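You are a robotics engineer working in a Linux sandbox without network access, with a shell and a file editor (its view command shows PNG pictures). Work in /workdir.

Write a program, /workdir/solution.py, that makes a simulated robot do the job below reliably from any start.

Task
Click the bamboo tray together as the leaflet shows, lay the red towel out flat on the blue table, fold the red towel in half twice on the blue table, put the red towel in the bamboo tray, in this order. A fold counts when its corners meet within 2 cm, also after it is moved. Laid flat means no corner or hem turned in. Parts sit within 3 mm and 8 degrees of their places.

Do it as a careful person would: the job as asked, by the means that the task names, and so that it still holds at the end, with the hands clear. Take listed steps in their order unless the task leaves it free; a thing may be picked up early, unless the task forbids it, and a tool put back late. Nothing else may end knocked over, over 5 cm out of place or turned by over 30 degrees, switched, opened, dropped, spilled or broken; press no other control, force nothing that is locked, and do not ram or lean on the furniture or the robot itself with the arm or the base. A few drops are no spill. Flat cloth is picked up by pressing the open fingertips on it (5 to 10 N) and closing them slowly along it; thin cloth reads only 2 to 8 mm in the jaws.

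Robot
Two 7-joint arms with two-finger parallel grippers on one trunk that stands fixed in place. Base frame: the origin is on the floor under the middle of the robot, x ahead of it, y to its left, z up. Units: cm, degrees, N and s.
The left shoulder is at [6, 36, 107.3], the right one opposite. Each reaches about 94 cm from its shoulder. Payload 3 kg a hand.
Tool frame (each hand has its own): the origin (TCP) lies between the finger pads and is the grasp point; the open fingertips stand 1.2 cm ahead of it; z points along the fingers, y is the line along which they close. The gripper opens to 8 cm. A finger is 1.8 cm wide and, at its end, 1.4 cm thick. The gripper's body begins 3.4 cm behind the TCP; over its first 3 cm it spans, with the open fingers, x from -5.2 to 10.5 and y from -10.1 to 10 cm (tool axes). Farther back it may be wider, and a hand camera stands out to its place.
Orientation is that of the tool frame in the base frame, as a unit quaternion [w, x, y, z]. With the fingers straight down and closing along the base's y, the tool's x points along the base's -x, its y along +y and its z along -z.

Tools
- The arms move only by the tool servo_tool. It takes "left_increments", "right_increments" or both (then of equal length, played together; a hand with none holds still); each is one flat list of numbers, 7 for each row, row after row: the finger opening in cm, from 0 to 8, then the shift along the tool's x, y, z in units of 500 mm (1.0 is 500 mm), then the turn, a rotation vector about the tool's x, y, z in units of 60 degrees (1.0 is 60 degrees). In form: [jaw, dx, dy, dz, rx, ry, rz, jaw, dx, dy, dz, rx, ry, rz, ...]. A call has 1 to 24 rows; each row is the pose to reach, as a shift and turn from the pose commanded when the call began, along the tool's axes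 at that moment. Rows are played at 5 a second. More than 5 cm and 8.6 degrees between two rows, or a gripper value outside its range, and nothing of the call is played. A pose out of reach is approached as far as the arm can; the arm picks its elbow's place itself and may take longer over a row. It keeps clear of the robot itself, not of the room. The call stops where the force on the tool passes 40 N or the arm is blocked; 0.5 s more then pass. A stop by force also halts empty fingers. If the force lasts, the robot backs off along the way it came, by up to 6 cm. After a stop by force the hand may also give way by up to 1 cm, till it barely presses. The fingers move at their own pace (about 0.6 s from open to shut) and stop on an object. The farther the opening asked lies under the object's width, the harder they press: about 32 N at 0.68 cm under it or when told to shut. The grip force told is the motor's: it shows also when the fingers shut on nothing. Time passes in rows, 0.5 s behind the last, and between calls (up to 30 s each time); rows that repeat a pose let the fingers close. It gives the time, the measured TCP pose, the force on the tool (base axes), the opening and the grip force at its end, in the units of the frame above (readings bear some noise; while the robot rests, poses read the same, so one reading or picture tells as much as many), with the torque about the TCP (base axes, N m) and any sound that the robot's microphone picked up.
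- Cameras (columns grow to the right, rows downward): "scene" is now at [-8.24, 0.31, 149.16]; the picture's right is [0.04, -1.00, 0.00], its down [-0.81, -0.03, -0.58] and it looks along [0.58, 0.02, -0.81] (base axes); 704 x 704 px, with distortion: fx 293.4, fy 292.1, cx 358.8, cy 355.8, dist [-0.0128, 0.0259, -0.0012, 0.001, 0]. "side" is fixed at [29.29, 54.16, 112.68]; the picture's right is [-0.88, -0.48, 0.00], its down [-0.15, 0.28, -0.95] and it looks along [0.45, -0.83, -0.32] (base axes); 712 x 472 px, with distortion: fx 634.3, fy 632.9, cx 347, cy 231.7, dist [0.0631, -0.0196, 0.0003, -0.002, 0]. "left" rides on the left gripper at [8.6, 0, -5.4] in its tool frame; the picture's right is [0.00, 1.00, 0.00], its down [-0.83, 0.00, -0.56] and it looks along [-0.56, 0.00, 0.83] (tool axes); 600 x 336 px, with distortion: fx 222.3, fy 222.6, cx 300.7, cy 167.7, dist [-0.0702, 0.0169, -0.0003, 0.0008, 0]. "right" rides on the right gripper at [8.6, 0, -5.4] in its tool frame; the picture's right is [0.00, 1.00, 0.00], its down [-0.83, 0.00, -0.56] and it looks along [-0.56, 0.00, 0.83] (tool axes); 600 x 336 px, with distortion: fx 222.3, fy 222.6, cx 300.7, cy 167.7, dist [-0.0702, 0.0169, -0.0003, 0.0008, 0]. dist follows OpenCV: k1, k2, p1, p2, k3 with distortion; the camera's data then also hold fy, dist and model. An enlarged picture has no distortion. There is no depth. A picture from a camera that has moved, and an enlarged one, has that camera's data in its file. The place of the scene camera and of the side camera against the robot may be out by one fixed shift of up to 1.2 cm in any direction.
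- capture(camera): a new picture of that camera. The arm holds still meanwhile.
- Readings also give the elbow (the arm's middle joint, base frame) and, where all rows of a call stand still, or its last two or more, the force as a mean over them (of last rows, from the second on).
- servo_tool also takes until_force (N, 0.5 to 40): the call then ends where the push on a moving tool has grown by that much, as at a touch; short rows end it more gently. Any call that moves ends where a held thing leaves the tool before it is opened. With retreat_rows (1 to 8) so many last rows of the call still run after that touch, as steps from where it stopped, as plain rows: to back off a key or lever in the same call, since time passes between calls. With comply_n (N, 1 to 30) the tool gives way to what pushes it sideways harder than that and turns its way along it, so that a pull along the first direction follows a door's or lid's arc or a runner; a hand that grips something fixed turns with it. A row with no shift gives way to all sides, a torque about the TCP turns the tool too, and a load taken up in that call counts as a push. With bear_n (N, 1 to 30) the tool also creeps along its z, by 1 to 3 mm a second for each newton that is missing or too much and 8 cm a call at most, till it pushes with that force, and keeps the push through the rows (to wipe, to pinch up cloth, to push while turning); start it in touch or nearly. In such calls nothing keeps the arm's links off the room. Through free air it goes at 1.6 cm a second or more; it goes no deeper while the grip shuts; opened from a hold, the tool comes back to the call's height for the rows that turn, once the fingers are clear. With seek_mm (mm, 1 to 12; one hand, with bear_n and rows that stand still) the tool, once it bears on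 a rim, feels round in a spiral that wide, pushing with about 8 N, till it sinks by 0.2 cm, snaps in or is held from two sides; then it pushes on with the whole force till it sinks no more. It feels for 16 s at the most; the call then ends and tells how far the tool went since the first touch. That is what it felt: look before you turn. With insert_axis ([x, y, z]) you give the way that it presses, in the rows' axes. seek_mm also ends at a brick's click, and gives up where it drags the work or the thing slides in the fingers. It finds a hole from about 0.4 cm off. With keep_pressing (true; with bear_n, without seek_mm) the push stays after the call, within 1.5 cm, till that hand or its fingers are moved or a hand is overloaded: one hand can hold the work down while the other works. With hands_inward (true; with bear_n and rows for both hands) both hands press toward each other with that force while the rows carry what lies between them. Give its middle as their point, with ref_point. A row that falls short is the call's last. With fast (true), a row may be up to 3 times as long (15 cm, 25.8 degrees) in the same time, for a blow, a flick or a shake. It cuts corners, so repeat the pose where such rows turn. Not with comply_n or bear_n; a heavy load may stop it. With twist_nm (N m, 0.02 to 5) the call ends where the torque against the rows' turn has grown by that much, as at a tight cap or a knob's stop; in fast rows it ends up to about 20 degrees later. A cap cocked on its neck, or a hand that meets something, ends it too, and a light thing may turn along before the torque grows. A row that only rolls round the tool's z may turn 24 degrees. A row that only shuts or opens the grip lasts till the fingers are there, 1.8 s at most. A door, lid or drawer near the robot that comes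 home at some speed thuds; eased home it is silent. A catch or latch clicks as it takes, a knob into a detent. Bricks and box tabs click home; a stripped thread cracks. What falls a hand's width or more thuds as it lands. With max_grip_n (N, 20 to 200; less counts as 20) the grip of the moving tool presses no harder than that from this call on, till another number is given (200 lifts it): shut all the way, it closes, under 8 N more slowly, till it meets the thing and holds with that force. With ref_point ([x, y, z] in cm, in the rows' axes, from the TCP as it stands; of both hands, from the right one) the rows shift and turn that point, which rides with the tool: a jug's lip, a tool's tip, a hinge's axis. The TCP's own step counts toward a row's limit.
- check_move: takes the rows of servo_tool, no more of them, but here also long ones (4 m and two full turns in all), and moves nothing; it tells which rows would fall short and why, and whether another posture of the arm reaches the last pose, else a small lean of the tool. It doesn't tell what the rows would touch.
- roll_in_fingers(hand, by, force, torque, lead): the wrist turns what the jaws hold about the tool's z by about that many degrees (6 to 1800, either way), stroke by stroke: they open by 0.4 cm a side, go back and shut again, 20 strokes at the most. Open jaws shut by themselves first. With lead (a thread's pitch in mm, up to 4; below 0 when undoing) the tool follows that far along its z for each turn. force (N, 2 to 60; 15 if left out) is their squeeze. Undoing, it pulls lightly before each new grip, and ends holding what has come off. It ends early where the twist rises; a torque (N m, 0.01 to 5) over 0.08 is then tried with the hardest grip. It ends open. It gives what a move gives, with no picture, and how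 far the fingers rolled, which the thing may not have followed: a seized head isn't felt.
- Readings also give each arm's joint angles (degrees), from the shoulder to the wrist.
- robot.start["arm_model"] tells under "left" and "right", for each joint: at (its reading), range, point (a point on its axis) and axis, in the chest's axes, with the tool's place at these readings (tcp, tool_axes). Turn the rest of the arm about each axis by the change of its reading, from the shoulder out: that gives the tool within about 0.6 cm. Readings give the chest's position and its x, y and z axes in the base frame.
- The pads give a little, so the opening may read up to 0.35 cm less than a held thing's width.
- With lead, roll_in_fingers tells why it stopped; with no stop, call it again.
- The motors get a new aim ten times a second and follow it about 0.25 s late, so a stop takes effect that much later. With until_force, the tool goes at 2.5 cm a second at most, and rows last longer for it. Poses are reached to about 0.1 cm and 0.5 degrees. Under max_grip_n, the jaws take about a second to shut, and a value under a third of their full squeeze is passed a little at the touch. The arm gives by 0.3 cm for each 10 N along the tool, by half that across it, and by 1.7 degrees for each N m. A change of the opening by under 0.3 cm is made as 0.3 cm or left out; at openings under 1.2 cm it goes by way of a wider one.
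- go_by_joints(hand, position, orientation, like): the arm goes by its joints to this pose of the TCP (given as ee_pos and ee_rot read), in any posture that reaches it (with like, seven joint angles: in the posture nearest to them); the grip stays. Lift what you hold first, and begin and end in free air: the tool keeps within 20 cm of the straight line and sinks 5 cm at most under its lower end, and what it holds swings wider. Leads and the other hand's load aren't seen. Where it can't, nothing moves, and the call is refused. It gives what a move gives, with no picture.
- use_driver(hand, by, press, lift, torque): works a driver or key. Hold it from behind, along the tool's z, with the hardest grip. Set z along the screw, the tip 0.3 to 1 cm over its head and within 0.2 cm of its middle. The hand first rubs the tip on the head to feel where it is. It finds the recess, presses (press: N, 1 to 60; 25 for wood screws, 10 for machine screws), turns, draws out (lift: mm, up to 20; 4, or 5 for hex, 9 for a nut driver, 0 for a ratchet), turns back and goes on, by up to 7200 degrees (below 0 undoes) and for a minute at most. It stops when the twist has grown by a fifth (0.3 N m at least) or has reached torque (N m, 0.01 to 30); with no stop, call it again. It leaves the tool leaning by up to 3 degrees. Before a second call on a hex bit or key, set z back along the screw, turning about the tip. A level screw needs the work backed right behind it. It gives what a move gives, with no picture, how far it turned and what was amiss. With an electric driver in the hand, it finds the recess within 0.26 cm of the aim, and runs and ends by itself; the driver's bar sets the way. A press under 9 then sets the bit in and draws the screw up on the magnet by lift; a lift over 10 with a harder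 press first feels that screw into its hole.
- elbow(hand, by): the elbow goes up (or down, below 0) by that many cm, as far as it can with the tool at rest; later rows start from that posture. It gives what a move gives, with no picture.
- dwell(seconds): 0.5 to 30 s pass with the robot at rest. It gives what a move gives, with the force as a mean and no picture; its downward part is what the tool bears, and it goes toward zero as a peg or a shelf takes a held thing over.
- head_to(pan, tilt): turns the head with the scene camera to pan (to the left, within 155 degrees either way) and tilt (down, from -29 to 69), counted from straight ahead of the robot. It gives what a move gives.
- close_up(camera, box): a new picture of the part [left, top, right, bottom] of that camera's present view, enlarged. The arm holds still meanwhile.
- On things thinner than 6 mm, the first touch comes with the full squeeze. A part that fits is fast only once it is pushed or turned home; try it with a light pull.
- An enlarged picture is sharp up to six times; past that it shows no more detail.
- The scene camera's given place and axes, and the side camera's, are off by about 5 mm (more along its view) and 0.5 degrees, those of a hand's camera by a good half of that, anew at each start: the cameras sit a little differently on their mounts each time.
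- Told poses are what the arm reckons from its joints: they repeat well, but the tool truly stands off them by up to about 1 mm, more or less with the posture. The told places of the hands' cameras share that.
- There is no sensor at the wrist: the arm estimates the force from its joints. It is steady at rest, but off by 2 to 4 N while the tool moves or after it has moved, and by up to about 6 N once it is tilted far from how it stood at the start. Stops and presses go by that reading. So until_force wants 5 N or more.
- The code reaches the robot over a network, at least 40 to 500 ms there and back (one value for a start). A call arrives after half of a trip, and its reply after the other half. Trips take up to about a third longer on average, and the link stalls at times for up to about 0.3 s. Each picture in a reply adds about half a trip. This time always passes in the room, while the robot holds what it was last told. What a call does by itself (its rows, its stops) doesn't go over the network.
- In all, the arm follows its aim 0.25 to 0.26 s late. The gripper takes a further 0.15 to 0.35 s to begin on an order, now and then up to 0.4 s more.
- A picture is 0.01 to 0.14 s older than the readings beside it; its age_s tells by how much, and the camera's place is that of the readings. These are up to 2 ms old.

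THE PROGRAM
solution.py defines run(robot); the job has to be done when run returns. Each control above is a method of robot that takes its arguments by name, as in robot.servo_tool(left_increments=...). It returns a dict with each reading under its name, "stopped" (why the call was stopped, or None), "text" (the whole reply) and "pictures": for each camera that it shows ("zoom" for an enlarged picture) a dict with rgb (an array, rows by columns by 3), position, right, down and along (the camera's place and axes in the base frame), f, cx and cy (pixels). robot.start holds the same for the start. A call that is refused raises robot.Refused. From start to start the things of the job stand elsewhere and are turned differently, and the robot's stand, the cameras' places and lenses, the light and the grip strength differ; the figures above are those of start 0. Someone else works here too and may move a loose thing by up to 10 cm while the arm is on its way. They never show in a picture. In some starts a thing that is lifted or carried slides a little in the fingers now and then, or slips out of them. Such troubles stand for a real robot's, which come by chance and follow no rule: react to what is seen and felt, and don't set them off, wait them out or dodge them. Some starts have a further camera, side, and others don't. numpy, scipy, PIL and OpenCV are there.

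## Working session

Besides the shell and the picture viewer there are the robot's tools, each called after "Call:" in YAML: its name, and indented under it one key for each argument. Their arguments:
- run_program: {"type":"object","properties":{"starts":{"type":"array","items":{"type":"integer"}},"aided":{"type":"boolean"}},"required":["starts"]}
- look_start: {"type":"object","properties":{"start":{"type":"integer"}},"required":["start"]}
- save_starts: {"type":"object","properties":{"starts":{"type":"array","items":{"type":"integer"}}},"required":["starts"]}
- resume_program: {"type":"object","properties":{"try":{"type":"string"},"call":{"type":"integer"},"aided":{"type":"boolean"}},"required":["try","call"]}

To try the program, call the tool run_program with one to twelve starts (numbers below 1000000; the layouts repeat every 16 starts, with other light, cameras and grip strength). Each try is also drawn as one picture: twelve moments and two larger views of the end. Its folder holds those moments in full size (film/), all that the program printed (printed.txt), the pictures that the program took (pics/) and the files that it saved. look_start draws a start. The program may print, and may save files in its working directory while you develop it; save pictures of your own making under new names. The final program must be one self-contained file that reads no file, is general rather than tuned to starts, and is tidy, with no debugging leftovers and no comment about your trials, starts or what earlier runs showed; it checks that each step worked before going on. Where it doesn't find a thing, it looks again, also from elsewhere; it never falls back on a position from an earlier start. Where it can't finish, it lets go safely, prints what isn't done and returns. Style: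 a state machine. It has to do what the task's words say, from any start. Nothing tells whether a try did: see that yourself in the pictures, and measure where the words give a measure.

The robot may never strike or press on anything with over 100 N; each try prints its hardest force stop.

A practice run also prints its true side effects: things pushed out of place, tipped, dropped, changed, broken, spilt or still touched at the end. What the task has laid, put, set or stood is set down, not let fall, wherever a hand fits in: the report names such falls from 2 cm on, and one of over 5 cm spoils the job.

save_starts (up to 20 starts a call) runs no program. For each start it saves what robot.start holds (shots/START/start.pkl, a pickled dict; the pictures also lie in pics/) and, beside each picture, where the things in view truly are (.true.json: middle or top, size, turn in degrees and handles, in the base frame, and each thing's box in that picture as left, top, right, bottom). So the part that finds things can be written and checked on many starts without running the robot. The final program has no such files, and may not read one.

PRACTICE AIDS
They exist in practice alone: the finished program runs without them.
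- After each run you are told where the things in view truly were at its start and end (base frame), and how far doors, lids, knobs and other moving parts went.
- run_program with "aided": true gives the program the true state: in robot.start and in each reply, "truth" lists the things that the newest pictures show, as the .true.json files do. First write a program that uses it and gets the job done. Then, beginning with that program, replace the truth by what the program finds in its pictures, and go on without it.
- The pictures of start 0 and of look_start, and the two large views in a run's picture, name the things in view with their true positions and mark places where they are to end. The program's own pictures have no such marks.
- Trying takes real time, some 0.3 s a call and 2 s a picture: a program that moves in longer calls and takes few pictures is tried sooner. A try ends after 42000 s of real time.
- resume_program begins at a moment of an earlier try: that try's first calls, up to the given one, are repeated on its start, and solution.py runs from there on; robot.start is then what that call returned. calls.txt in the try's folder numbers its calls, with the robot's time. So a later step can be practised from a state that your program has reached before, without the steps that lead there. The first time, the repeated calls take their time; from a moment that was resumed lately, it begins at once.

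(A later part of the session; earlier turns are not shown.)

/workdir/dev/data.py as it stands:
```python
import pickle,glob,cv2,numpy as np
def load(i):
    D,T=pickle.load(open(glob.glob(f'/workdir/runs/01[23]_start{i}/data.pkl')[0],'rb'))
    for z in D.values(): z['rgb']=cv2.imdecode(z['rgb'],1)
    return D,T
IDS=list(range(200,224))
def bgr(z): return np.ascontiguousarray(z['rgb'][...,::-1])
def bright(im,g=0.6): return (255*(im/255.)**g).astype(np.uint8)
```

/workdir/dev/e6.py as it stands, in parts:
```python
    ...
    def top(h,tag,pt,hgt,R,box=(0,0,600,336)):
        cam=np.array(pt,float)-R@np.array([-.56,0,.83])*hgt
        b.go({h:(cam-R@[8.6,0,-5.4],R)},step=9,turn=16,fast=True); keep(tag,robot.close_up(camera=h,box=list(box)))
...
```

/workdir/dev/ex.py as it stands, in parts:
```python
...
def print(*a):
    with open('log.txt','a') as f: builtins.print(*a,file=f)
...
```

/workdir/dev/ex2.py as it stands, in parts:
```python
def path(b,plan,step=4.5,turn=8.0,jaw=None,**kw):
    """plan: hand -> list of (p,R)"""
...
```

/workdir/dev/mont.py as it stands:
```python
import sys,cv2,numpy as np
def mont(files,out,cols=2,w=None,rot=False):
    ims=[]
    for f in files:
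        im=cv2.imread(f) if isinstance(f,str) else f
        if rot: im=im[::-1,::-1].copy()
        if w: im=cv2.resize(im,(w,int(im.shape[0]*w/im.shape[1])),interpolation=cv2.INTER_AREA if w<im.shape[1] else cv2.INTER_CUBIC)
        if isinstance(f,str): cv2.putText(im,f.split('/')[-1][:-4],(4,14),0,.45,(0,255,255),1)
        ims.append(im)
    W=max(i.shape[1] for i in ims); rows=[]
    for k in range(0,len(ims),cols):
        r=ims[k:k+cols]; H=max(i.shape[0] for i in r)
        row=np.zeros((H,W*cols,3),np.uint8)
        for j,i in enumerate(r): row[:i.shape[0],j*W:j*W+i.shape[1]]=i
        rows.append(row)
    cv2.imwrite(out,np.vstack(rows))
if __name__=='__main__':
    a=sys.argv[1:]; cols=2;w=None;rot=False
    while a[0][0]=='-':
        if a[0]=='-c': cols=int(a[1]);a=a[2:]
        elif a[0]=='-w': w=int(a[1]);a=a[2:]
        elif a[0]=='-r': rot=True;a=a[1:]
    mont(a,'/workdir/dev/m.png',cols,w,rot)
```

View /workdir/dev/m.png

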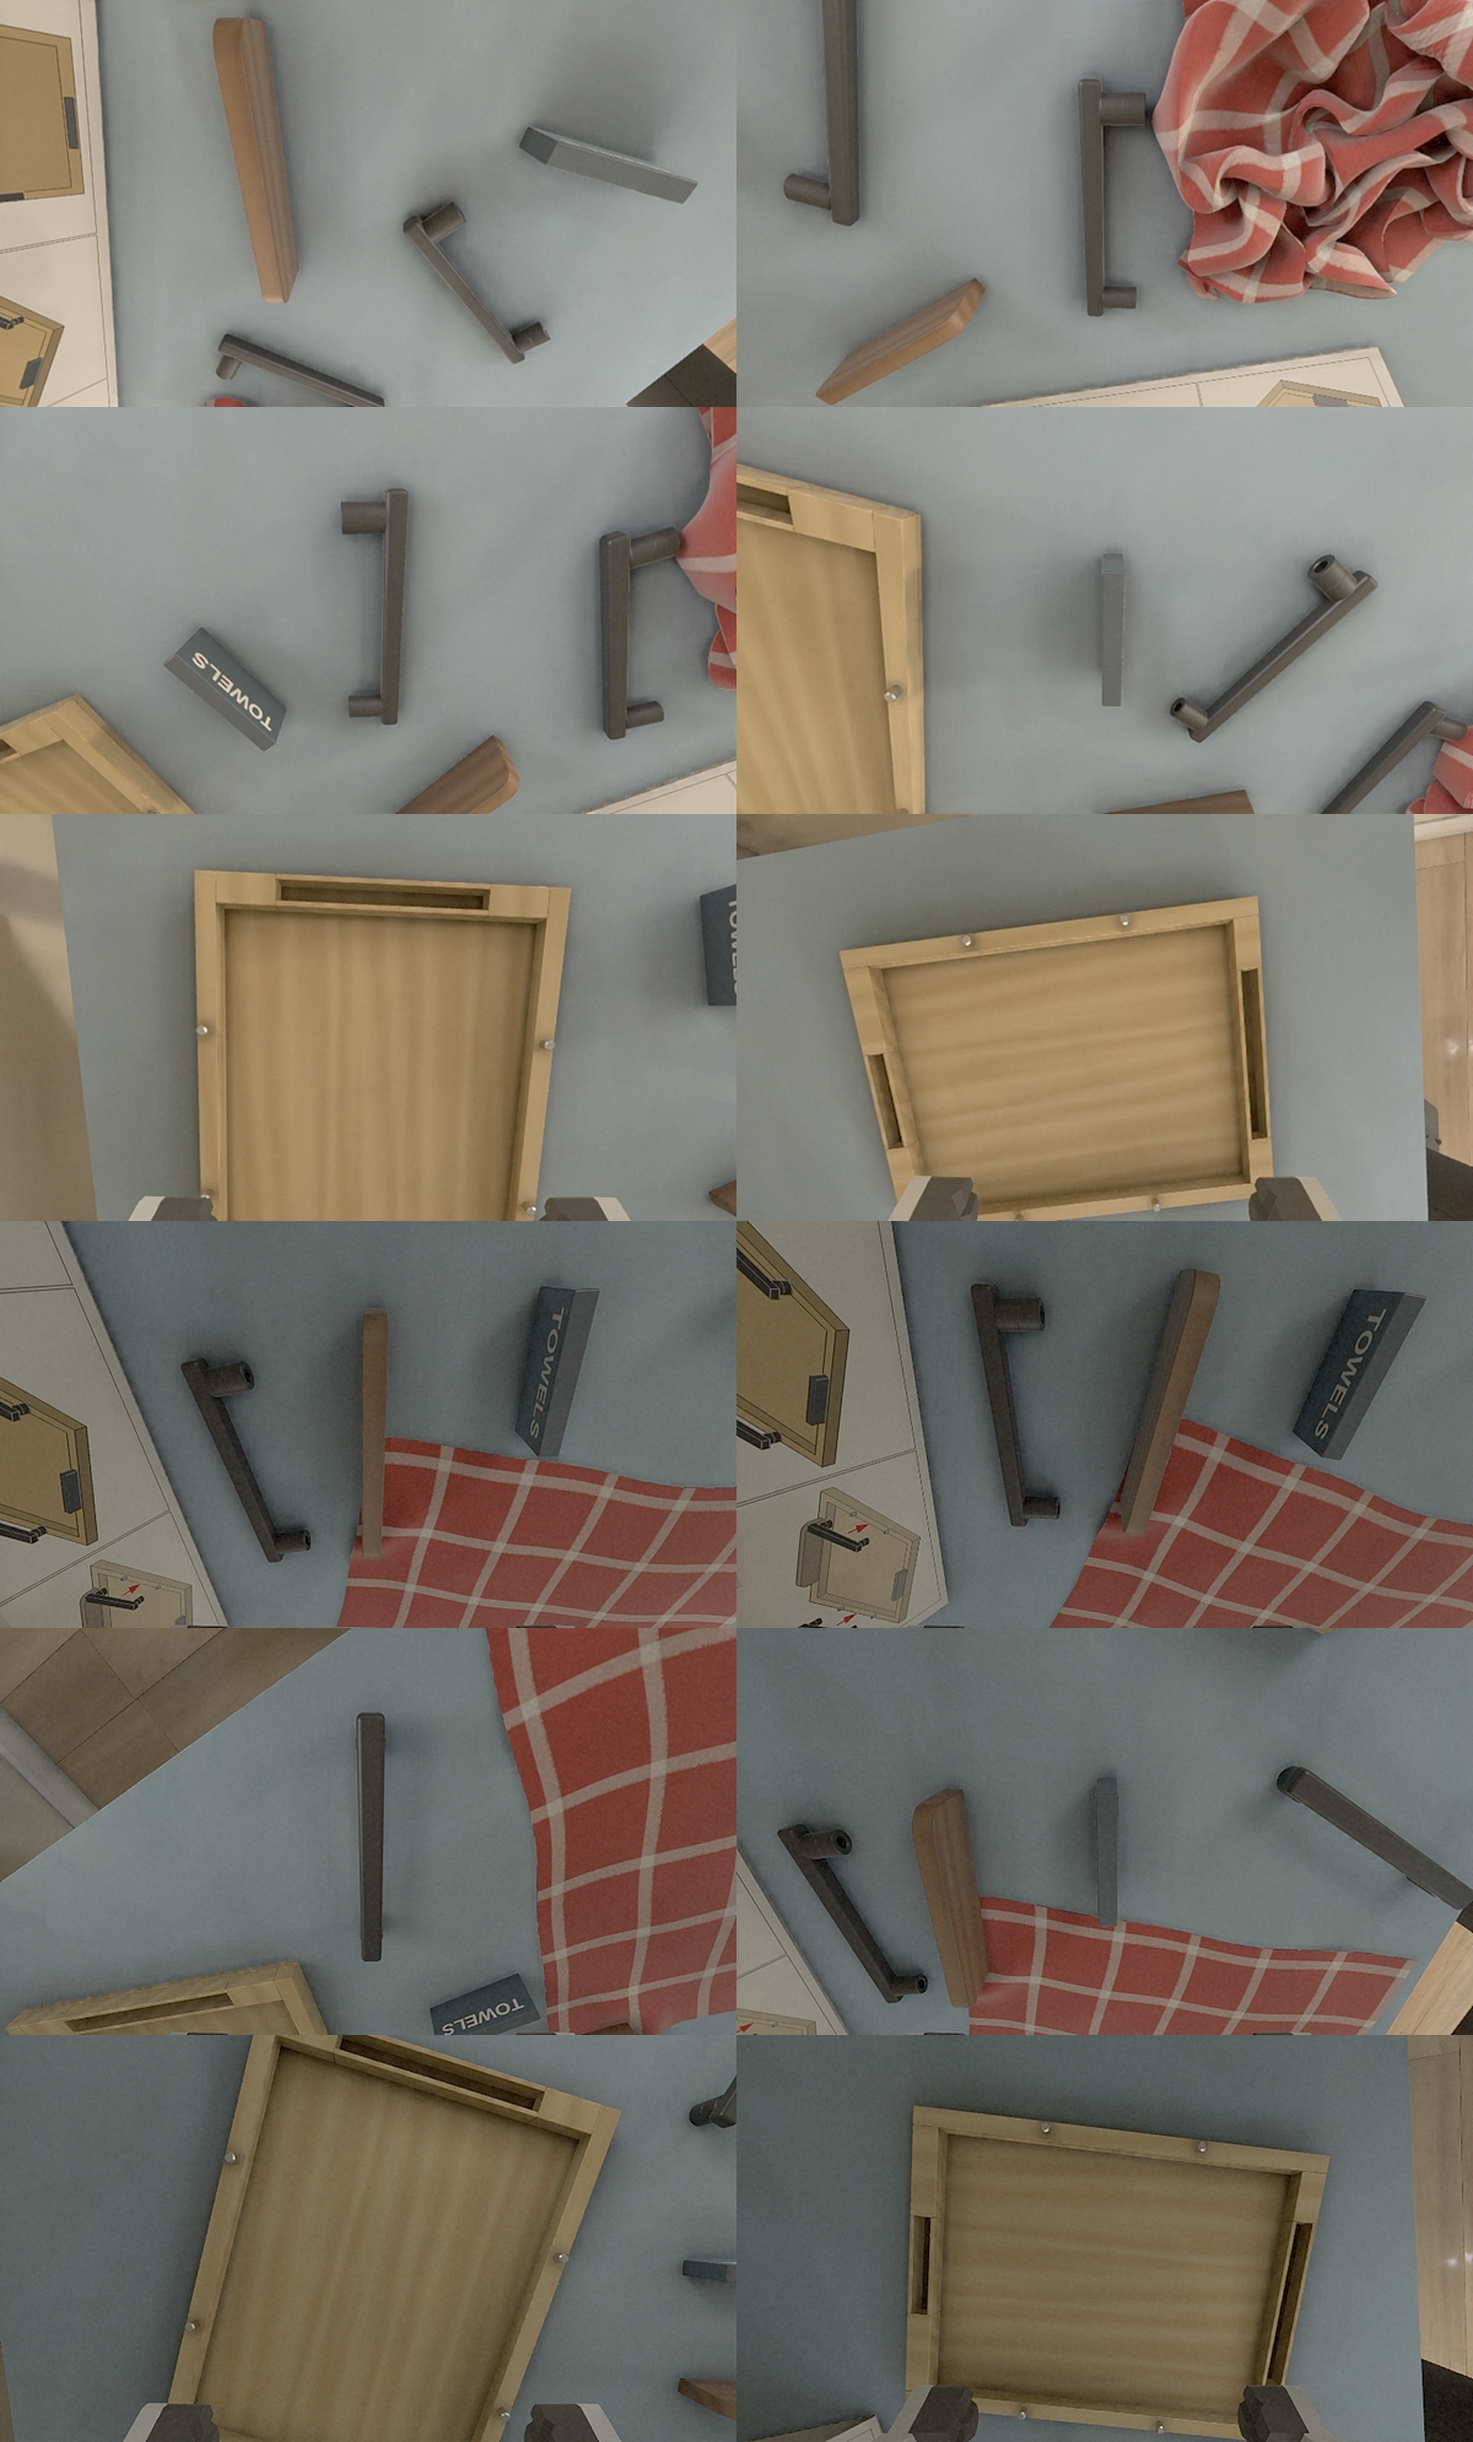

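```bash
mkdir -p /workdir/src; cd /workdir/src; cat > a_geo.py <<'E'
"""Click the bamboo tray together, lay the towel flat, fold it twice and put it in the tray.

Lengths are in cm, angles in degrees; a pose is a 4 x 4 matrix in the base frame.
"""
import itertools

import cv2
import numpy as np
from scipy.optimize import least_squares
from scipy.spatial.transform import Rotation

X, Y, Z = np.eye(3)
HANDS = ("left", "right")
SIDE = {"left": 1, "right": -1}
TOP = 74.0                      # height of the table top
TABLE_SIZE = (70.0, 128.0)
RIM = 2.7                       # height of the tray's rim
TIP = 1.2                       # the fingertips stand this far ahead of the TCP


class Trouble(Exception):
    """A step did not work out."""


# ---------------------------------------------------------------- geometry

def unit(v):
    return np.asarray(v, float) / np.linalg.norm(v)


def shift(x=0.0, y=0.0, z=0.0):
    pose = np.eye(4)
    pose[:3, 3] = x, y, z
    return pose


def turn(axis, degrees):
    pose = np.eye(4)
    pose[:3, :3] = Rotation.from_rotvec(unit(axis) * degrees, degrees=True).as_matrix()
    return pose


def motion(six):
    """The pose for a shift and a rotation vector."""
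    pose = shift(*six[:3])
    pose[:3, :3] = Rotation.from_rotvec(np.radians(six[3:])).as_matrix()
    return pose


def difference(a, b):
    """Shift and rotation vector that lead from pose a to pose b, in the axes of a."""
    step = inverse(a) @ b
    return np.r_[step[:3, 3], Rotation.from_matrix(step[:3, :3]).as_rotvec(degrees=True)]


def apart(a, b):
    """Distance and angle between two poses."""
    return np.linalg.norm(difference(a, b).reshape(2, 3), axis=1)


def inverse(pose):
    return np.linalg.inv(pose)


def carry(pose, points):
    return np.asarray(points, float) @ pose[:3, :3].T + pose[:3, 3]


def spot(pose):
    return pose[:3, 3].copy()


def placed(pose, point):
    """The same orientation at another point."""
    return shift(*(np.asarray(point) - spot(pose))) @ pose


def bearing(v):
    return np.degrees(np.arctan2(v[1], v[0]))


def toward(degrees):
    return turn(Z, degrees)[:3, 0]


def wrap(degrees, middle=0.0, period=360.0):
    return (degrees - middle + period / 2) % period + middle - period / 2


def grid(*axes):
    return np.stack(np.meshgrid(*axes, indexing="ij"), -1).reshape(-1, len(axes))
E
cat > b_shapes.py <<'E'


# ---------------------------------------------------------------- shapes

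class Prism:
    """A convex ring of points, drawn out along a vector."""

    def __init__(self, ring, along):
        self.ring, self.along = np.array(ring, float), np.array(along, float)
        self.middle = self.ring.mean(0) + self.along / 2
        sides = np.cross(np.roll(self.ring, -1, 0) - self.ring, self.along)
        sides *= np.sign(np.sum(sides * (self.ring - self.middle), 1))[:, None]
        self.normals = np.array([unit(n) for n in (*sides, -self.along, self.along)])
        self.offsets = np.sum(self.normals * [*self.ring, self.ring[0], self.ring[0] + self.along], 1)

    def edges(self):
        """Both ends of each edge and the normals of its two faces."""
        for k, a in enumerate(self.ring):
            b = self.ring[(k + 1) % len(self.ring)]
            yield a, b, self.normals[k], self.normals[-2]
            yield a + self.along, b + self.along, self.normals[k], self.normals[-1]
            yield b, b + self.along, self.normals[k], self.normals[(k + 1) % len(self.ring)]

    def distance(self, points):
        return (points @ self.normals.T - self.offsets).max(-1)

    def hides(self, points, eye):
        depth = points @ self.normals.T - self.offsets + 0.01
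        rate = (eye - points) @ self.normals.T
        with np.errstate(divide="ignore", invalid="ignore"):
            cross = -depth / rate
        enter = np.where(rate < 0, cross, 0).max(1)
        leave = np.where(rate >= 0, cross, 1).min(1)
        return enter < leave


def box(x, y, z):
    return Prism([(x[0], y[0], z[0]), (x[1], y[0], z[0]), (x[1], y[1], z[0]), (x[0], y[1], z[0])],
                 (0, 0, z[1] - z[0]))


def post(x, y, radius, z):
    return Prism([(x, y, z[0]) + radius * toward(a) for a in range(0, 360, 20)], (0, 0, z[1] - z[0]))


class Shape:
    """A solid of prisms with points along its edges; marks are further outlines on its top."""

    def __init__(self, prisms, marks=(), pitch=0.35):
        self.prisms = prisms
        edges = [edge for prism in prisms for edge in prism.edges()]
        edges += [(a, b, Z, Z) for mark in marks for a, b in zip(mark.ring, np.roll(mark.ring, -1, 0))]
        samples = []
        for a, b, one, other in edges:
            count = max(1, round(np.linalg.norm(b - a) / pitch))
            samples += [(a + (b - a) * (k + 0.5) / count, unit(b - a), one, other) for k in range(count)]
        self.points, self.tangents, self.one, self.other = np.array(samples).transpose(1, 0, 2)
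        bend = np.sum(self.one * self.other, 1)
        self.sharp = (bend < 0.5) | (bend > 0.9999)
        self.low, self.high = self.points.min(0), self.points.max(0)
        self.middle = (self.low + self.high) / 2
        cells = grid(*(np.linspace(a + 0.3, b - 0.3, 2 + int((b - a) / pitch / 2.5))
                       for a, b in zip(self.low, self.high)))
        self.inside = cells[self.distance(cells) < -0.15]

    def distance(self, points):
        return np.min([prism.distance(points) for prism in self.prisms], 0)

    def seen_from(self, eye):
        """Edge points that show, their tangents and their weights: outline counts more than creases."""
        one = np.sum((eye - self.points) * self.one, 1) > 0
        other = np.sum((eye - self.points) * self.other, 1) > 0
        weight = (one != other) + 0.4 * (one & other & self.sharp)
        shown = np.flatnonzero(weight)
        for prism in self.prisms if len(self.prisms) > 1 else ():
            shown = shown[~prism.hides(self.points[shown], eye)]
        return self.points[shown], self.tangents[shown], weight[shown]


def rounded_board(length, thickness, height, radius):
    arc = [(length / 2 - radius, height - radius) + radius * toward(a)[:2] for a in np.linspace(0, 90, 6)]
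    half = [(length / 2, 0), *arc]
    ring = half + [(-x, z) for x, z in reversed(half)]
    return Prism([(x, -thickness / 2, z) for x, z in ring], (0, thickness, 0))


# Each thing has x along its length, z up as it is to stand, and its origin under its middle.
TABLE = Shape([box((0, TABLE_SIZE[0]), (-TABLE_SIZE[1] / 2, TABLE_SIZE[1] / 2), (-0.01, 0))], pitch=2)
TRAY = Shape([box((-16.4, 16.4), (-12.4, 12.4), (0, RIM))], pitch=0.6,
             marks=[box((-14.4, 14.4), (-11, 11), (RIM, 3)), box((14.75, 16.05), (-7.05, 7.05), (RIM, 3)),
                    box((-16.05, -14.75), (-4.05, 4.05), (RIM, 3))])
SHAPES = {
    "board": Shape([rounded_board(14, 1.2, 5.2, 1.5)]),
    "block": Shape([box((-4, 4), (-0.6, 0.6), (0, 4.2))]),
    "rail": Shape([box((-7.4, 7.4), (-0.8, 0.8), (2.5, 3.5)), post(-6, 0, 0.8, (0, 2.55)), post(6, 0, 0.8, (0, 2.55))]),
}
E
cat > ../dev/lib.py <<'E'
import glob,sys,os
sys.path.insert(0,'/workdir/dev')
for _f in sorted(glob.glob('/workdir/src/[a-y]_*.py')): exec(compile(open(_f).read(),_f,'exec'))
from data import *
from mont import mont
def thing(T,name): return [t for t in T if t['name']==name and ('centre' in t or name=='blue table')]
NAMES={'board':'back board','block':'name block','rail':'black side rail'}
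E
cd ../dev; cat > t3.py <<'E'
from lib import *
def proj(z,P):
    q=(np.array(P,float)-z['position'])@np.array([z['right'],z['down'],z['along']]).T
    return q[...,:2]/q[...,2:]*z['f']+[z['cx'],z['cy']]
def col(z,P,r=1):
    im=cv2.blur(z['rgb'].astype(np.float32),(3,3)); uv=np.round(proj(z,P)).astype(int); H,W=im.shape[:2]
    ok=(uv[:,0]>0)&(uv[:,0]<W)&(uv[:,1]>0)&(uv[:,1]<H); uv=uv[ok]
    l=np.log(im[uv[:,1],uv[:,0]]+2)
    return np.c_[l.mean(1),l[:,0]-l[:,1],l[:,1]-l[:,2]]
np.set_printoptions(precision=2,suppress=True,linewidth=200)
for key in ('parts','zone'):
  print(key)
  for i in IDS:
    D,T=load(i); z=D[key]; tb=thing(T,'blue table')[0]['top']; x0=tb[0]-35
    ref=np.median(col(z,grid(np.arange(x0+1,x0+40),np.arange(-38,20),[74])),0); out=[ref]
    for n in ('back board','name block','black side rail','bamboo tray'):
        t=thing(T,n)[-1 if i%16 in(0,5,8,14) else 0]; u=toward(t['yaw']+(90 if 'rail' in n else 0)); c=np.array(t['centre'])
        if 'rail' in n:
            v=col(z,[c+u*s+np.cross(Z,u)*k for s in np.linspace(-5,5,9) for k in np.linspace(-1.5,1.5,13)]); v=v[v[:,0]<np.percentile(v[:,0],20)]
        else: v=col(z,[c+u*s+Z*k for s in np.linspace(-3,3,13) for k in (-1,-.5,0)])
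        out.append(np.median(v,0)-ref if len(v) else ref*np.nan)
    t=thing(T,'red towel')[0]; v=col(z,t['centre']+grid(np.arange(-6,6,.5),np.arange(-8,0,.5),[0]))-ref
    out+=[np.median(v[v[:,1]>np.median(v[:,1])],0),np.median(v[v[:,1]<np.percentile(v[:,1],10)],0)] if len(v) else []
    if i%3==0 or i in(215,221): print(i,*out)
E
python3 t3.py 2>&1 | grep -v Warn
```

```text
parts
201 [ 4.54 -0.19 -0.02] [-0.89  0.41  0.33] [-0.7   0.   -0.01] [-1.04  0.13  0.09] [-0.01  0.33  0.5 ] [-0.61  1.02  0.12] [0.25 0.35 0.1 ]
204 [ 4.16 -0.03  0.06] [-0.93  0.43  0.44] [-0.29 -0.02 -0.07] [-0.45  1.02  0.14] [0.05 0.28 0.47] [-0.21  0.96  0.11] [0.42 0.31 0.09]
207 [ 4.41 -0.12  0.02] [-0.6   0.45  0.39] [-0.55 -0.03 -0.04] [-0.83  0.01  0.06] [0.03 0.33 0.5 ] [-0.77  1.04  0.17] [-0.01  0.34  0.1 ]
210 [4.28 0.21 0.14] [-0.55  0.14  0.26] [-0.83 -0.36 -0.19] [-1.04 -0.14 -0.01] [0.14 0.02 0.35] [-0.28  0.69  0.02] [ 0.32  0.05 -0.  ]
213 [4.38 0.05 0.11] [-0.79  0.32  0.31] [-0.63 -0.15 -0.12] [-1.14 -0.01  0.02] [0.09 0.19 0.4 ] [-0.41  0.89  0.08] [0.21 0.21 0.05]
215 [ 4.05 -0.05  0.07] [-0.92  0.49  0.53] [-0.28 -0.02 -0.01] [-1.47  0.05  0.06] [-0.06  0.3   0.53] [0.01 1.08 0.19] [0.88 0.32 0.13]
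216 [4.02 0.23 0.17] [-0.68  0.09  0.26] [-0.99 -0.49 -0.22] [-1.36 -0.25 -0.05] [nan nan nan] [-0.4   0.73  0.04] [ 0.28  0.   -0.01]
219 [ 4.3  -0.11  0.02] [-0.61  0.43  0.37] [-0.75  0.01  0.04] [-1.16  0.14  0.09] [-0.06  0.33  0.5 ] [-0.43  0.99  0.08] [0.42 0.32 0.05]
221 [ 4.4  -0.06  0.04] [-0.48  0.48  0.47] [-0.84 -0.08 -0.09] [-1.11  0.14  0.09] [-0.29  0.34  0.55] [-0.8   1.06  0.15] [0.11 0.32 0.1 ]
222 [4.09 0.09 0.13] [-0.7   0.28  0.3 ] [-0.88 -0.27 -0.2 ] [-1.15 -0.01  0.04] [0.15 0.15 0.36] [-0.35  0.84  0.04] [0.25 0.17 0.02]
zone
201 [ 4.49 -0.13 -0.02] [-0.7   0.4   0.33] [-0.64  0.03  0.01] [-1.43  0.02  0.01] [0.02 0.32 0.49] [-0.85  0.97  0.13] [0.14 0.31 0.1 ]
204 [4.28 0.01 0.05] [-0.89  0.4   0.41] [ 0.22 -0.03 -0.05] [-0.68  1.08  0.15] [0.02 0.26 0.46] [-0.29  0.94  0.12] [0.35 0.29 0.09]
207 [ 4.32 -0.06  0.02] [-0.52  0.45  0.4 ] [-0.61  0.05  0.01] [-1.29  0.18  0.16] [0.03 0.33 0.5 ] [-1.29  1.14  0.25] [-0.06  0.34  0.11]
210 [4.34 0.21 0.18] [-0.37  0.19  0.2 ] [-0.6  -0.23 -0.14] [-1.08 -0.11 -0.02] [0.15 0.1  0.36] [-0.29  0.78  0.04] [0.33 0.13 0.  ]
213 [4.33 0.22 0.14] [-0.73  0.16  0.28] [-0.16 -0.25 -0.14] [-1.04 -0.16 -0.07] [0.12 0.03 0.34] [-0.47  0.76  0.04] [0.18 0.06 0.01]
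215 [4.01 0.01 0.07] [-0.88  0.49  0.52] [-0.29  0.01 -0.02] [-1.11  0.13  0.1 ] [-0.01  0.3   0.52] [-0.64  1.12  0.21] [0.89 0.33 0.12]
216 [4.09 0.31 0.19] [-0.41  0.07  0.24] [-0.65 -0.27 -0.08] [-0.94 -0.24 -0.05] [ 0.   -0.04  0.37] [-0.43  0.8   0.07] [ 0.3  -0.   -0.02]
219 [ 4.22 -0.08  0.01] [-0.62  0.41  0.36] [nan nan nan] [-1.09  0.12  0.1 ] [-0.05  0.31  0.49] [-0.74  1.    0.11] [0.24 0.31 0.08]
221 [ 4.48 -0.05  0.04] [-0.43  0.5   0.5 ] [-0.43  0.02 -0.02] [-1.35  0.04  0.04] [-0.31  0.32  0.54] [-1.03  1.03  0.17] [-0.05  0.32  0.11]
222 [4.07 0.01 0.07] [nan nan nan] [-0.16 -0.1  -0.08] [-1.04 -0.    0.05] [0.17 0.17 0.4 ] [-0.36  0.92  0.1 ] [0.28 0.21 0.05]
```

```bash
cd /workdir/src; cat > c_view.py <<'E'


# ---------------------------------------------------------------- pictures

def ramp(value, zero, one):
    return np.clip((value - zero) / (one - zero), 0, 1)


def blur(image, sigma):
    return cv2.GaussianBlur(image, (0, 0), sigma)


def disc(radius):
    return cv2.getStructuringElement(cv2.MORPH_ELLIPSE, (2 * int(radius) + 1,) * 2)


def sample(image, uv):
    """The image at the nearest pixels; zero outside it."""
    u, v = np.rint(uv[..., 0]).astype(int), np.rint(uv[..., 1]).astype(int)
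    inside = (u >= 0) & (u < image.shape[1]) & (v >= 0) & (v < image.shape[0])
    return image[v * inside, u * inside] * inside


class View:
    """An undistorted picture with its camera's pose and its colours, relative to the table's."""

    def __init__(self, picture, error, tint=None):
        self.rgb = np.asarray(picture["rgb"], np.float32)
        self.f, self.centre = picture["f"], np.array([picture["cx"], picture["cy"]])
        self.told = shift(*picture["position"])
        self.told[:3, :3] = Rotation.from_matrix(
            np.transpose([picture["right"], picture["down"], picture["along"]])).as_matrix()
        self.camera = self.told @ motion(error)
        logs = np.log(blur(self.rgb, 1.0) + 2)
        self.light = logs.mean(2)
        chroma = logs[..., :2] - logs[..., 1:]
        self.tint = self.table_tint(chroma) if tint is None else tint
        self.red, self.yellow = (chroma - self.tint).astype(np.float32).transpose(2, 0, 1)

    def table_tint(self, chroma):
        """The table is the bluest of the large surfaces in front of the robot."""
        uv = self.project(grid(np.arange(45, 95, 0.7), np.arange(-60, 50, 0.7), [TOP]))
        found = np.stack([sample(blur(chroma[..., k], 2), uv) for k in (0, 1)], 1)
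        found = found[found.any(1)]
        order = np.argsort(found.sum(1))
        return np.median(found[order[len(order) // 10:len(order) // 3]], 0)

    def project(self, points, camera=None):
        local = carry(inverse(self.camera if camera is None else camera), points)
        return local[..., :2] / np.maximum(local[..., 2:], 0.1) * self.f + self.centre

    def lift(self, uv, height):
        """Where the rays of these pixels meet the level plane at that height."""
        uv = np.asarray(uv, float)
        rays = np.concatenate([(uv - self.centre) / self.f, np.ones_like(uv[..., :1])], -1) @ self.camera[:3, :3].T
        return spot(self.camera) + rays * (height - self.camera[2, 3]) / np.minimum(rays[..., 2:], -0.02)

    def scale(self, point):
        """Pixels for each cm at a point."""
        return self.f / np.linalg.norm(point - spot(self.camera))

    def colour(self, name, scale=8.0):
        """How well each pixel suits a material, from 0 to 1."""
        red, yellow = self.red, self.yellow
        if name == "table":
            return ramp(red + yellow, 0.34, 0.22)
        if name == "towel":
            return ramp(red - yellow, 0.35, 0.55)
        if name == "tray":
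            return ramp(yellow, 0.2, 0.33) * ramp(red - yellow, 0.15, 0.0)
        if name == "board":
            return ramp(yellow, 0.1, 0.22) * ramp(red - yellow, -0.14, -0.04) * ramp(red - yellow, 0.5, 0.3)
        around = np.ones((int(5.5 * scale),) * 2, np.uint8)
        dark = cv2.morphologyEx(self.light, cv2.MORPH_BLACKHAT, around)
        if name == "rail":
            return ramp(dark, 0.35, 0.7) * ramp(red + yellow, 0.75, 0.5)
        return ramp(dark, 0.1, 0.35) * ramp(red + yellow, 0.22, 0.08)

    def grain(self, sigma):
        """The direction of edges as a complex number of twice their angle; near 1 in size on a clear edge."""
        logs = np.log(blur(self.rgb, 0.8) + 8)
        change = (cv2.Sobel(logs, -1, 1, 0) + 1j * cv2.Sobel(logs, -1, 0, 1)) / 8
        square = (change ** 2).mean(2)
        power = blur((np.abs(change) ** 2).mean(2), sigma)
        return (blur(square.real, sigma) + 1j * blur(square.imag, sigma)) / (power + 3 * np.median(power) + 1e-4)

    def outline(self, shape, pose, camera=None, hidden_by=()):
        """The visible edge points of a shape (in its own frame), their pixels, normals and weights."""
        camera = self.camera if camera is None else camera
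        points, tangents, weight = shape.seen_from(carry(inverse(pose), spot(camera)))
        world = carry(pose, points)
        uv = self.project(world, camera)
        ahead = self.project(carry(pose, points + 0.01 * tangents), camera) - uv
        normals = ahead[:, ::-1] * [1, -1] / (np.linalg.norm(ahead, axis=1, keepdims=True) + 1e-9)
        keep = np.all((uv > 3) & (uv < np.array(self.rgb.shape[1::-1]) - 4), 1)
        for other, other_pose in hidden_by:
            for prism in other.prisms:
                keep &= ~prism.hides(carry(inverse(other_pose), world), carry(inverse(other_pose), spot(camera)))
        return points[keep], uv[keep], normals[keep], weight[keep]

    def edges_near(self, uv, normals, reach):
        """Offset along each normal to the likeliest edge within reach, and that edge's clearness (0 to 1)."""
        steps = np.arange(-np.ceil(reach) - 1.5, np.ceil(reach) + 1.6, 0.5)
        line = uv[:, None] + normals[:, None] * steps[:, None]
        profile = 0
        for side in (-1.5, 0, 1.5):
            at = (line + side * normals[:, None, ::-1] * [1, -1]).astype(np.float32)
            profile = profile + cv2.remap(self.rgb, at, None, cv2.INTER_LINEAR, borderMode=cv2.BORDER_REPLICATE) / 3
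        rise = profile[:, 3:] + profile[:, 2:-1] - profile[:, 1:-2] - profile[:, :-3]
        grey = rise.mean(2, keepdims=True)
        size = np.sqrt(grey[..., 0] ** 2 + 4 * ((rise - grey) ** 2).mean(2)) / (profile.mean((1, 2))[:, None] + 10)
        offsets = steps[2:-1] - 0.25
        before, here, after = size[:, :-2], size[:, 1:-1], size[:, 2:]
        merit = (here >= before) * (here > after) * here * np.exp(-0.7 * (offsets[1:-1] / reach) ** 2)
        best = np.arange(len(uv)), merit.argmax(1)
        fine = 0.25 * (after - before)[best] / np.maximum((2 * here - before - after)[best], 1e-9)
        return offsets[1:-1][best[1]] + np.clip(fine, -0.25, 0.25), ramp(here[best], 0.05, 0.25) * (merit[best] > 0)


def fit(model, spread, reaches=(6, 4, 2.5, 2)):
    """Adjust numbers, each with its prior spread, till outlines lie on the pictures' edges.

    model(numbers) lists (view, camera, shape, pose, hidden_by). Gives the numbers and, for each
    item, the share of its outline that lies on an edge.
    """
    numbers = np.zeros(len(spread))
    for reach in (*reaches, None):
        marks = []
        for view, camera, shape, pose, hidden_by in model(numbers):
            points, uv, normals, weight = view.outline(shape, pose, camera, hidden_by)
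            offset, clear = view.edges_near(uv, normals, reach or 2) if len(uv) else (weight, weight)
            marks.append((points, uv + normals * offset[:, None], normals, weight, offset, clear))
        if reach is None:
            return numbers, [np.sum(weight * clear * np.exp(-(offset / 1.5) ** 2)) / (weight.sum() + 3)
                             for *_, weight, offset, clear in marks]

        def misfit(trial):
            parts = [trial / spread]
            for (view, camera, _, pose, _), (points, goal, normals, weight, _, clear) in zip(model(trial), marks):
                miss = np.sum((view.project(carry(pose, points), camera) - goal) * normals, 1) / (0.3 * reach)
                parts.append(np.sign(miss) * np.sqrt(weight * clear * np.log1p(miss ** 2)))
            return np.concatenate(parts)

        numbers = least_squares(misfit, numbers, x_scale=spread, max_nfev=8).x


def slid(pose, numbers):
    """A pose shifted on the table and turned about the vertical through it."""
    return placed(turn(Z, numbers[2]) @ pose, spot(pose) + [numbers[0], numbers[1], 0])


def settle(view, shape, pose, reach=0.5, hidden_by=()):
    """Fit a thing that rests on the table to one view; gives its pose and how well it fits."""
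    wide = max(3.0, reach * view.scale(spot(pose)))
    numbers, (quality,) = fit(lambda n: [(view, view.camera, shape, slid(pose, n), hidden_by)],
                              np.array([1.0, 1.0, 8.0]), (wide, (wide + 2) / 2, 2.5, 2))
    return slid(pose, numbers), quality


def search(view, shape, poses, shifts, grain, colour, count=3):
    """Try each pose at each shift; gives the best few by edges along the outline and colour within it."""
    found = []
    for pose in poses:
        points, _, normals, weight = view.outline(shape, pose)
        expected = weight * (normals[:, 0] - 1j * normals[:, 1]) ** 2 / (weight.sum() + 3)
        score = (sample(grain, view.project(carry(pose, points) + shifts[:, None])) @ expected).real
        score += 0.6 * sample(colour, view.project(carry(pose, shape.inside) + shifts[:, None])).mean(1)
        found.append((score.max(), shift(*shifts[score.argmax()]) @ pose))
    best = []
    for _, pose in sorted(found, key=lambda item: -item[0]):
        if len(best) < count and all(np.any(apart(pose, other) > [1.0, 12]) for other in best):
            best.append(pose)
    return best
E
cd ../dev; cat > t4.py <<'E'
from lib import *
ims=[]
for i in (204,215,221,216,212,207):
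    D,T=load(i); v=View(D['parts'],np.zeros(6)); print(i,v.tint)
    m=np.dstack([v.colour('block',9),v.colour('board',9),v.colour('rail',9)])*255
    m=np.maximum(m,v.colour('tray')[...,None]*[0,110,110]+v.colour('towel')[...,None]*[90,0,90]).astype(np.uint8)
    ims+=[bright(bgr(D['parts']))[60:560],m[60:560]]
mont(ims,'m.png',4,400)
E
python3 t4.py
```

```text
204 [-0.08840187  0.01458533]
215 [-0.08266436  0.04692712]
221 [-0.07105684  0.03469267]
216 [-0.14278029  0.01312524]
212 [-0.10055961 -0.02314514]
207 [-0.13190791  0.00502269]
```

View /workdir/dev/m.png

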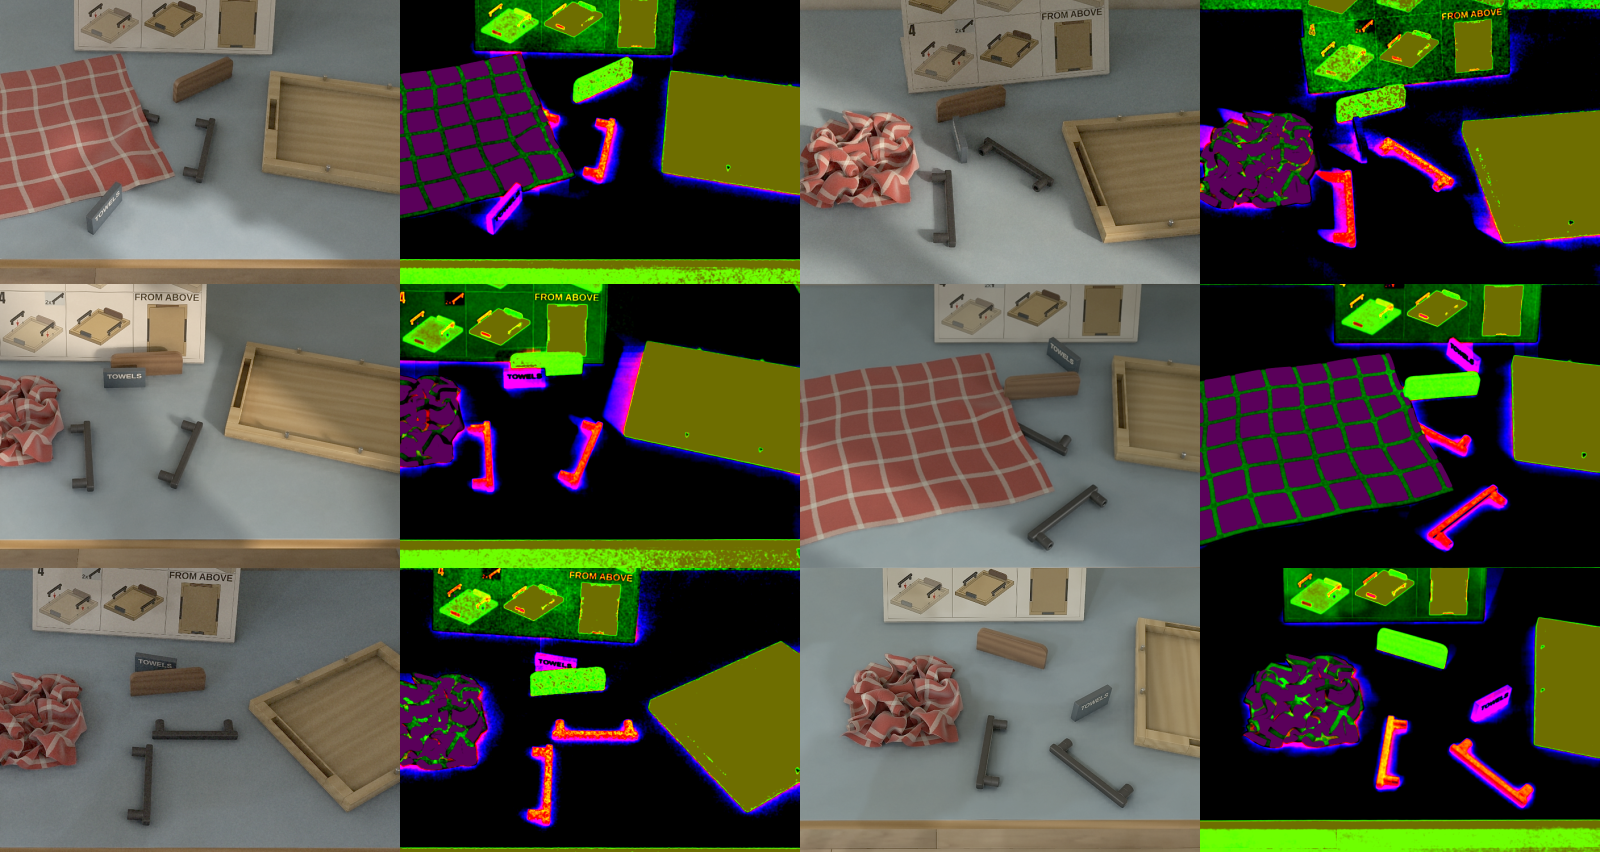

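```bash
cd /workdir/dev; cat >> lib.py <<'E'
np.set_printoptions(precision=2,suppress=True,linewidth=200)
def draw(v,items,k=1,g=0.7):
    im=cv2.resize(bright(v.rgb[...,::-1],g),None,fx=k,fy=k,interpolation=cv2.INTER_CUBIC)
    for sh,pose in items:
        _,uv,_,w=v.outline(sh,pose)
        for p,ww in zip(uv,w): cv2.circle(im,tuple(np.round(((p+.5)*k-.5)*16).astype(int)),12,(0,255,0) if ww>.9 else (0,200,255),-1,cv2.LINE_AA,4)
    return im
def crop(v,im,pt,r,k=1):
    c=v.project(np.array(pt,float))*k; s=r*v.scale(np.array(pt,float))*k
    return cv2.getRectSubPix(im,(int(2*s),int(2*s)),tuple(map(float,c)))
E
cat > t5.py <<'E'
from lib import *
# leaflet lean
for i in (210,212,213,214,221,222):
    D,T=load(i); v=View(D['wide'],np.zeros(6)); t=thing(T,'leaflet')[0]; best=[]
    base=shift(*t['centre'][:2],TOP)@turn(Z,t['yaw']+90)@shift(-9.65,0,0)
    g=v.grain(1.0)
    sh=Shape([box((0,.01),(-21,21),(0,29.7))],pitch=1)
    for lean in np.arange(10,36,1.):
        for dx in np.arange(-1,4,.25):
          for dy in np.arange(-1,1.1,.5):
            P=base@shift(dx,dy,0)@turn(Y,lean); pts,uv,n,w=v.outline(sh,P)
            best.append(((sample(g,uv)@(w*(n[:,0]-1j*n[:,1])**2)).real/w.sum(),lean,dx,dy))
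    print(i,np.array(sorted(best)[-1]))
    _,lean,dx,dy=sorted(best)[-1]
    if i==214: im=crop(v,draw(v,[(sh,base@shift(dx,dy,0)@turn(Y,lean))],3),t['centre'],30,3)
cv2.imwrite('m.png',im)
E
python3 t5.py; python3 -c "
import cv2
a=cv2.imread('/workdir/dev/m.png'); b=cv2.imread('/workdir/shots/14/pics/000_side.png'); from mont import mont; mont([a,b],'m.png',2,600)"
```

```text
210 [ 0.86 25.    2.75  0.5 ]
212 [ 0.81 26.    3.25  0.5 ]
213 [ 0.85 28.    1.75 -1.  ]
214 [ 0.82 27.    1.75  0.5 ]
221 [ 0.79 28.    2.25 -0.5 ]
222 [ 0.8 25.   2.5  1. ]
```

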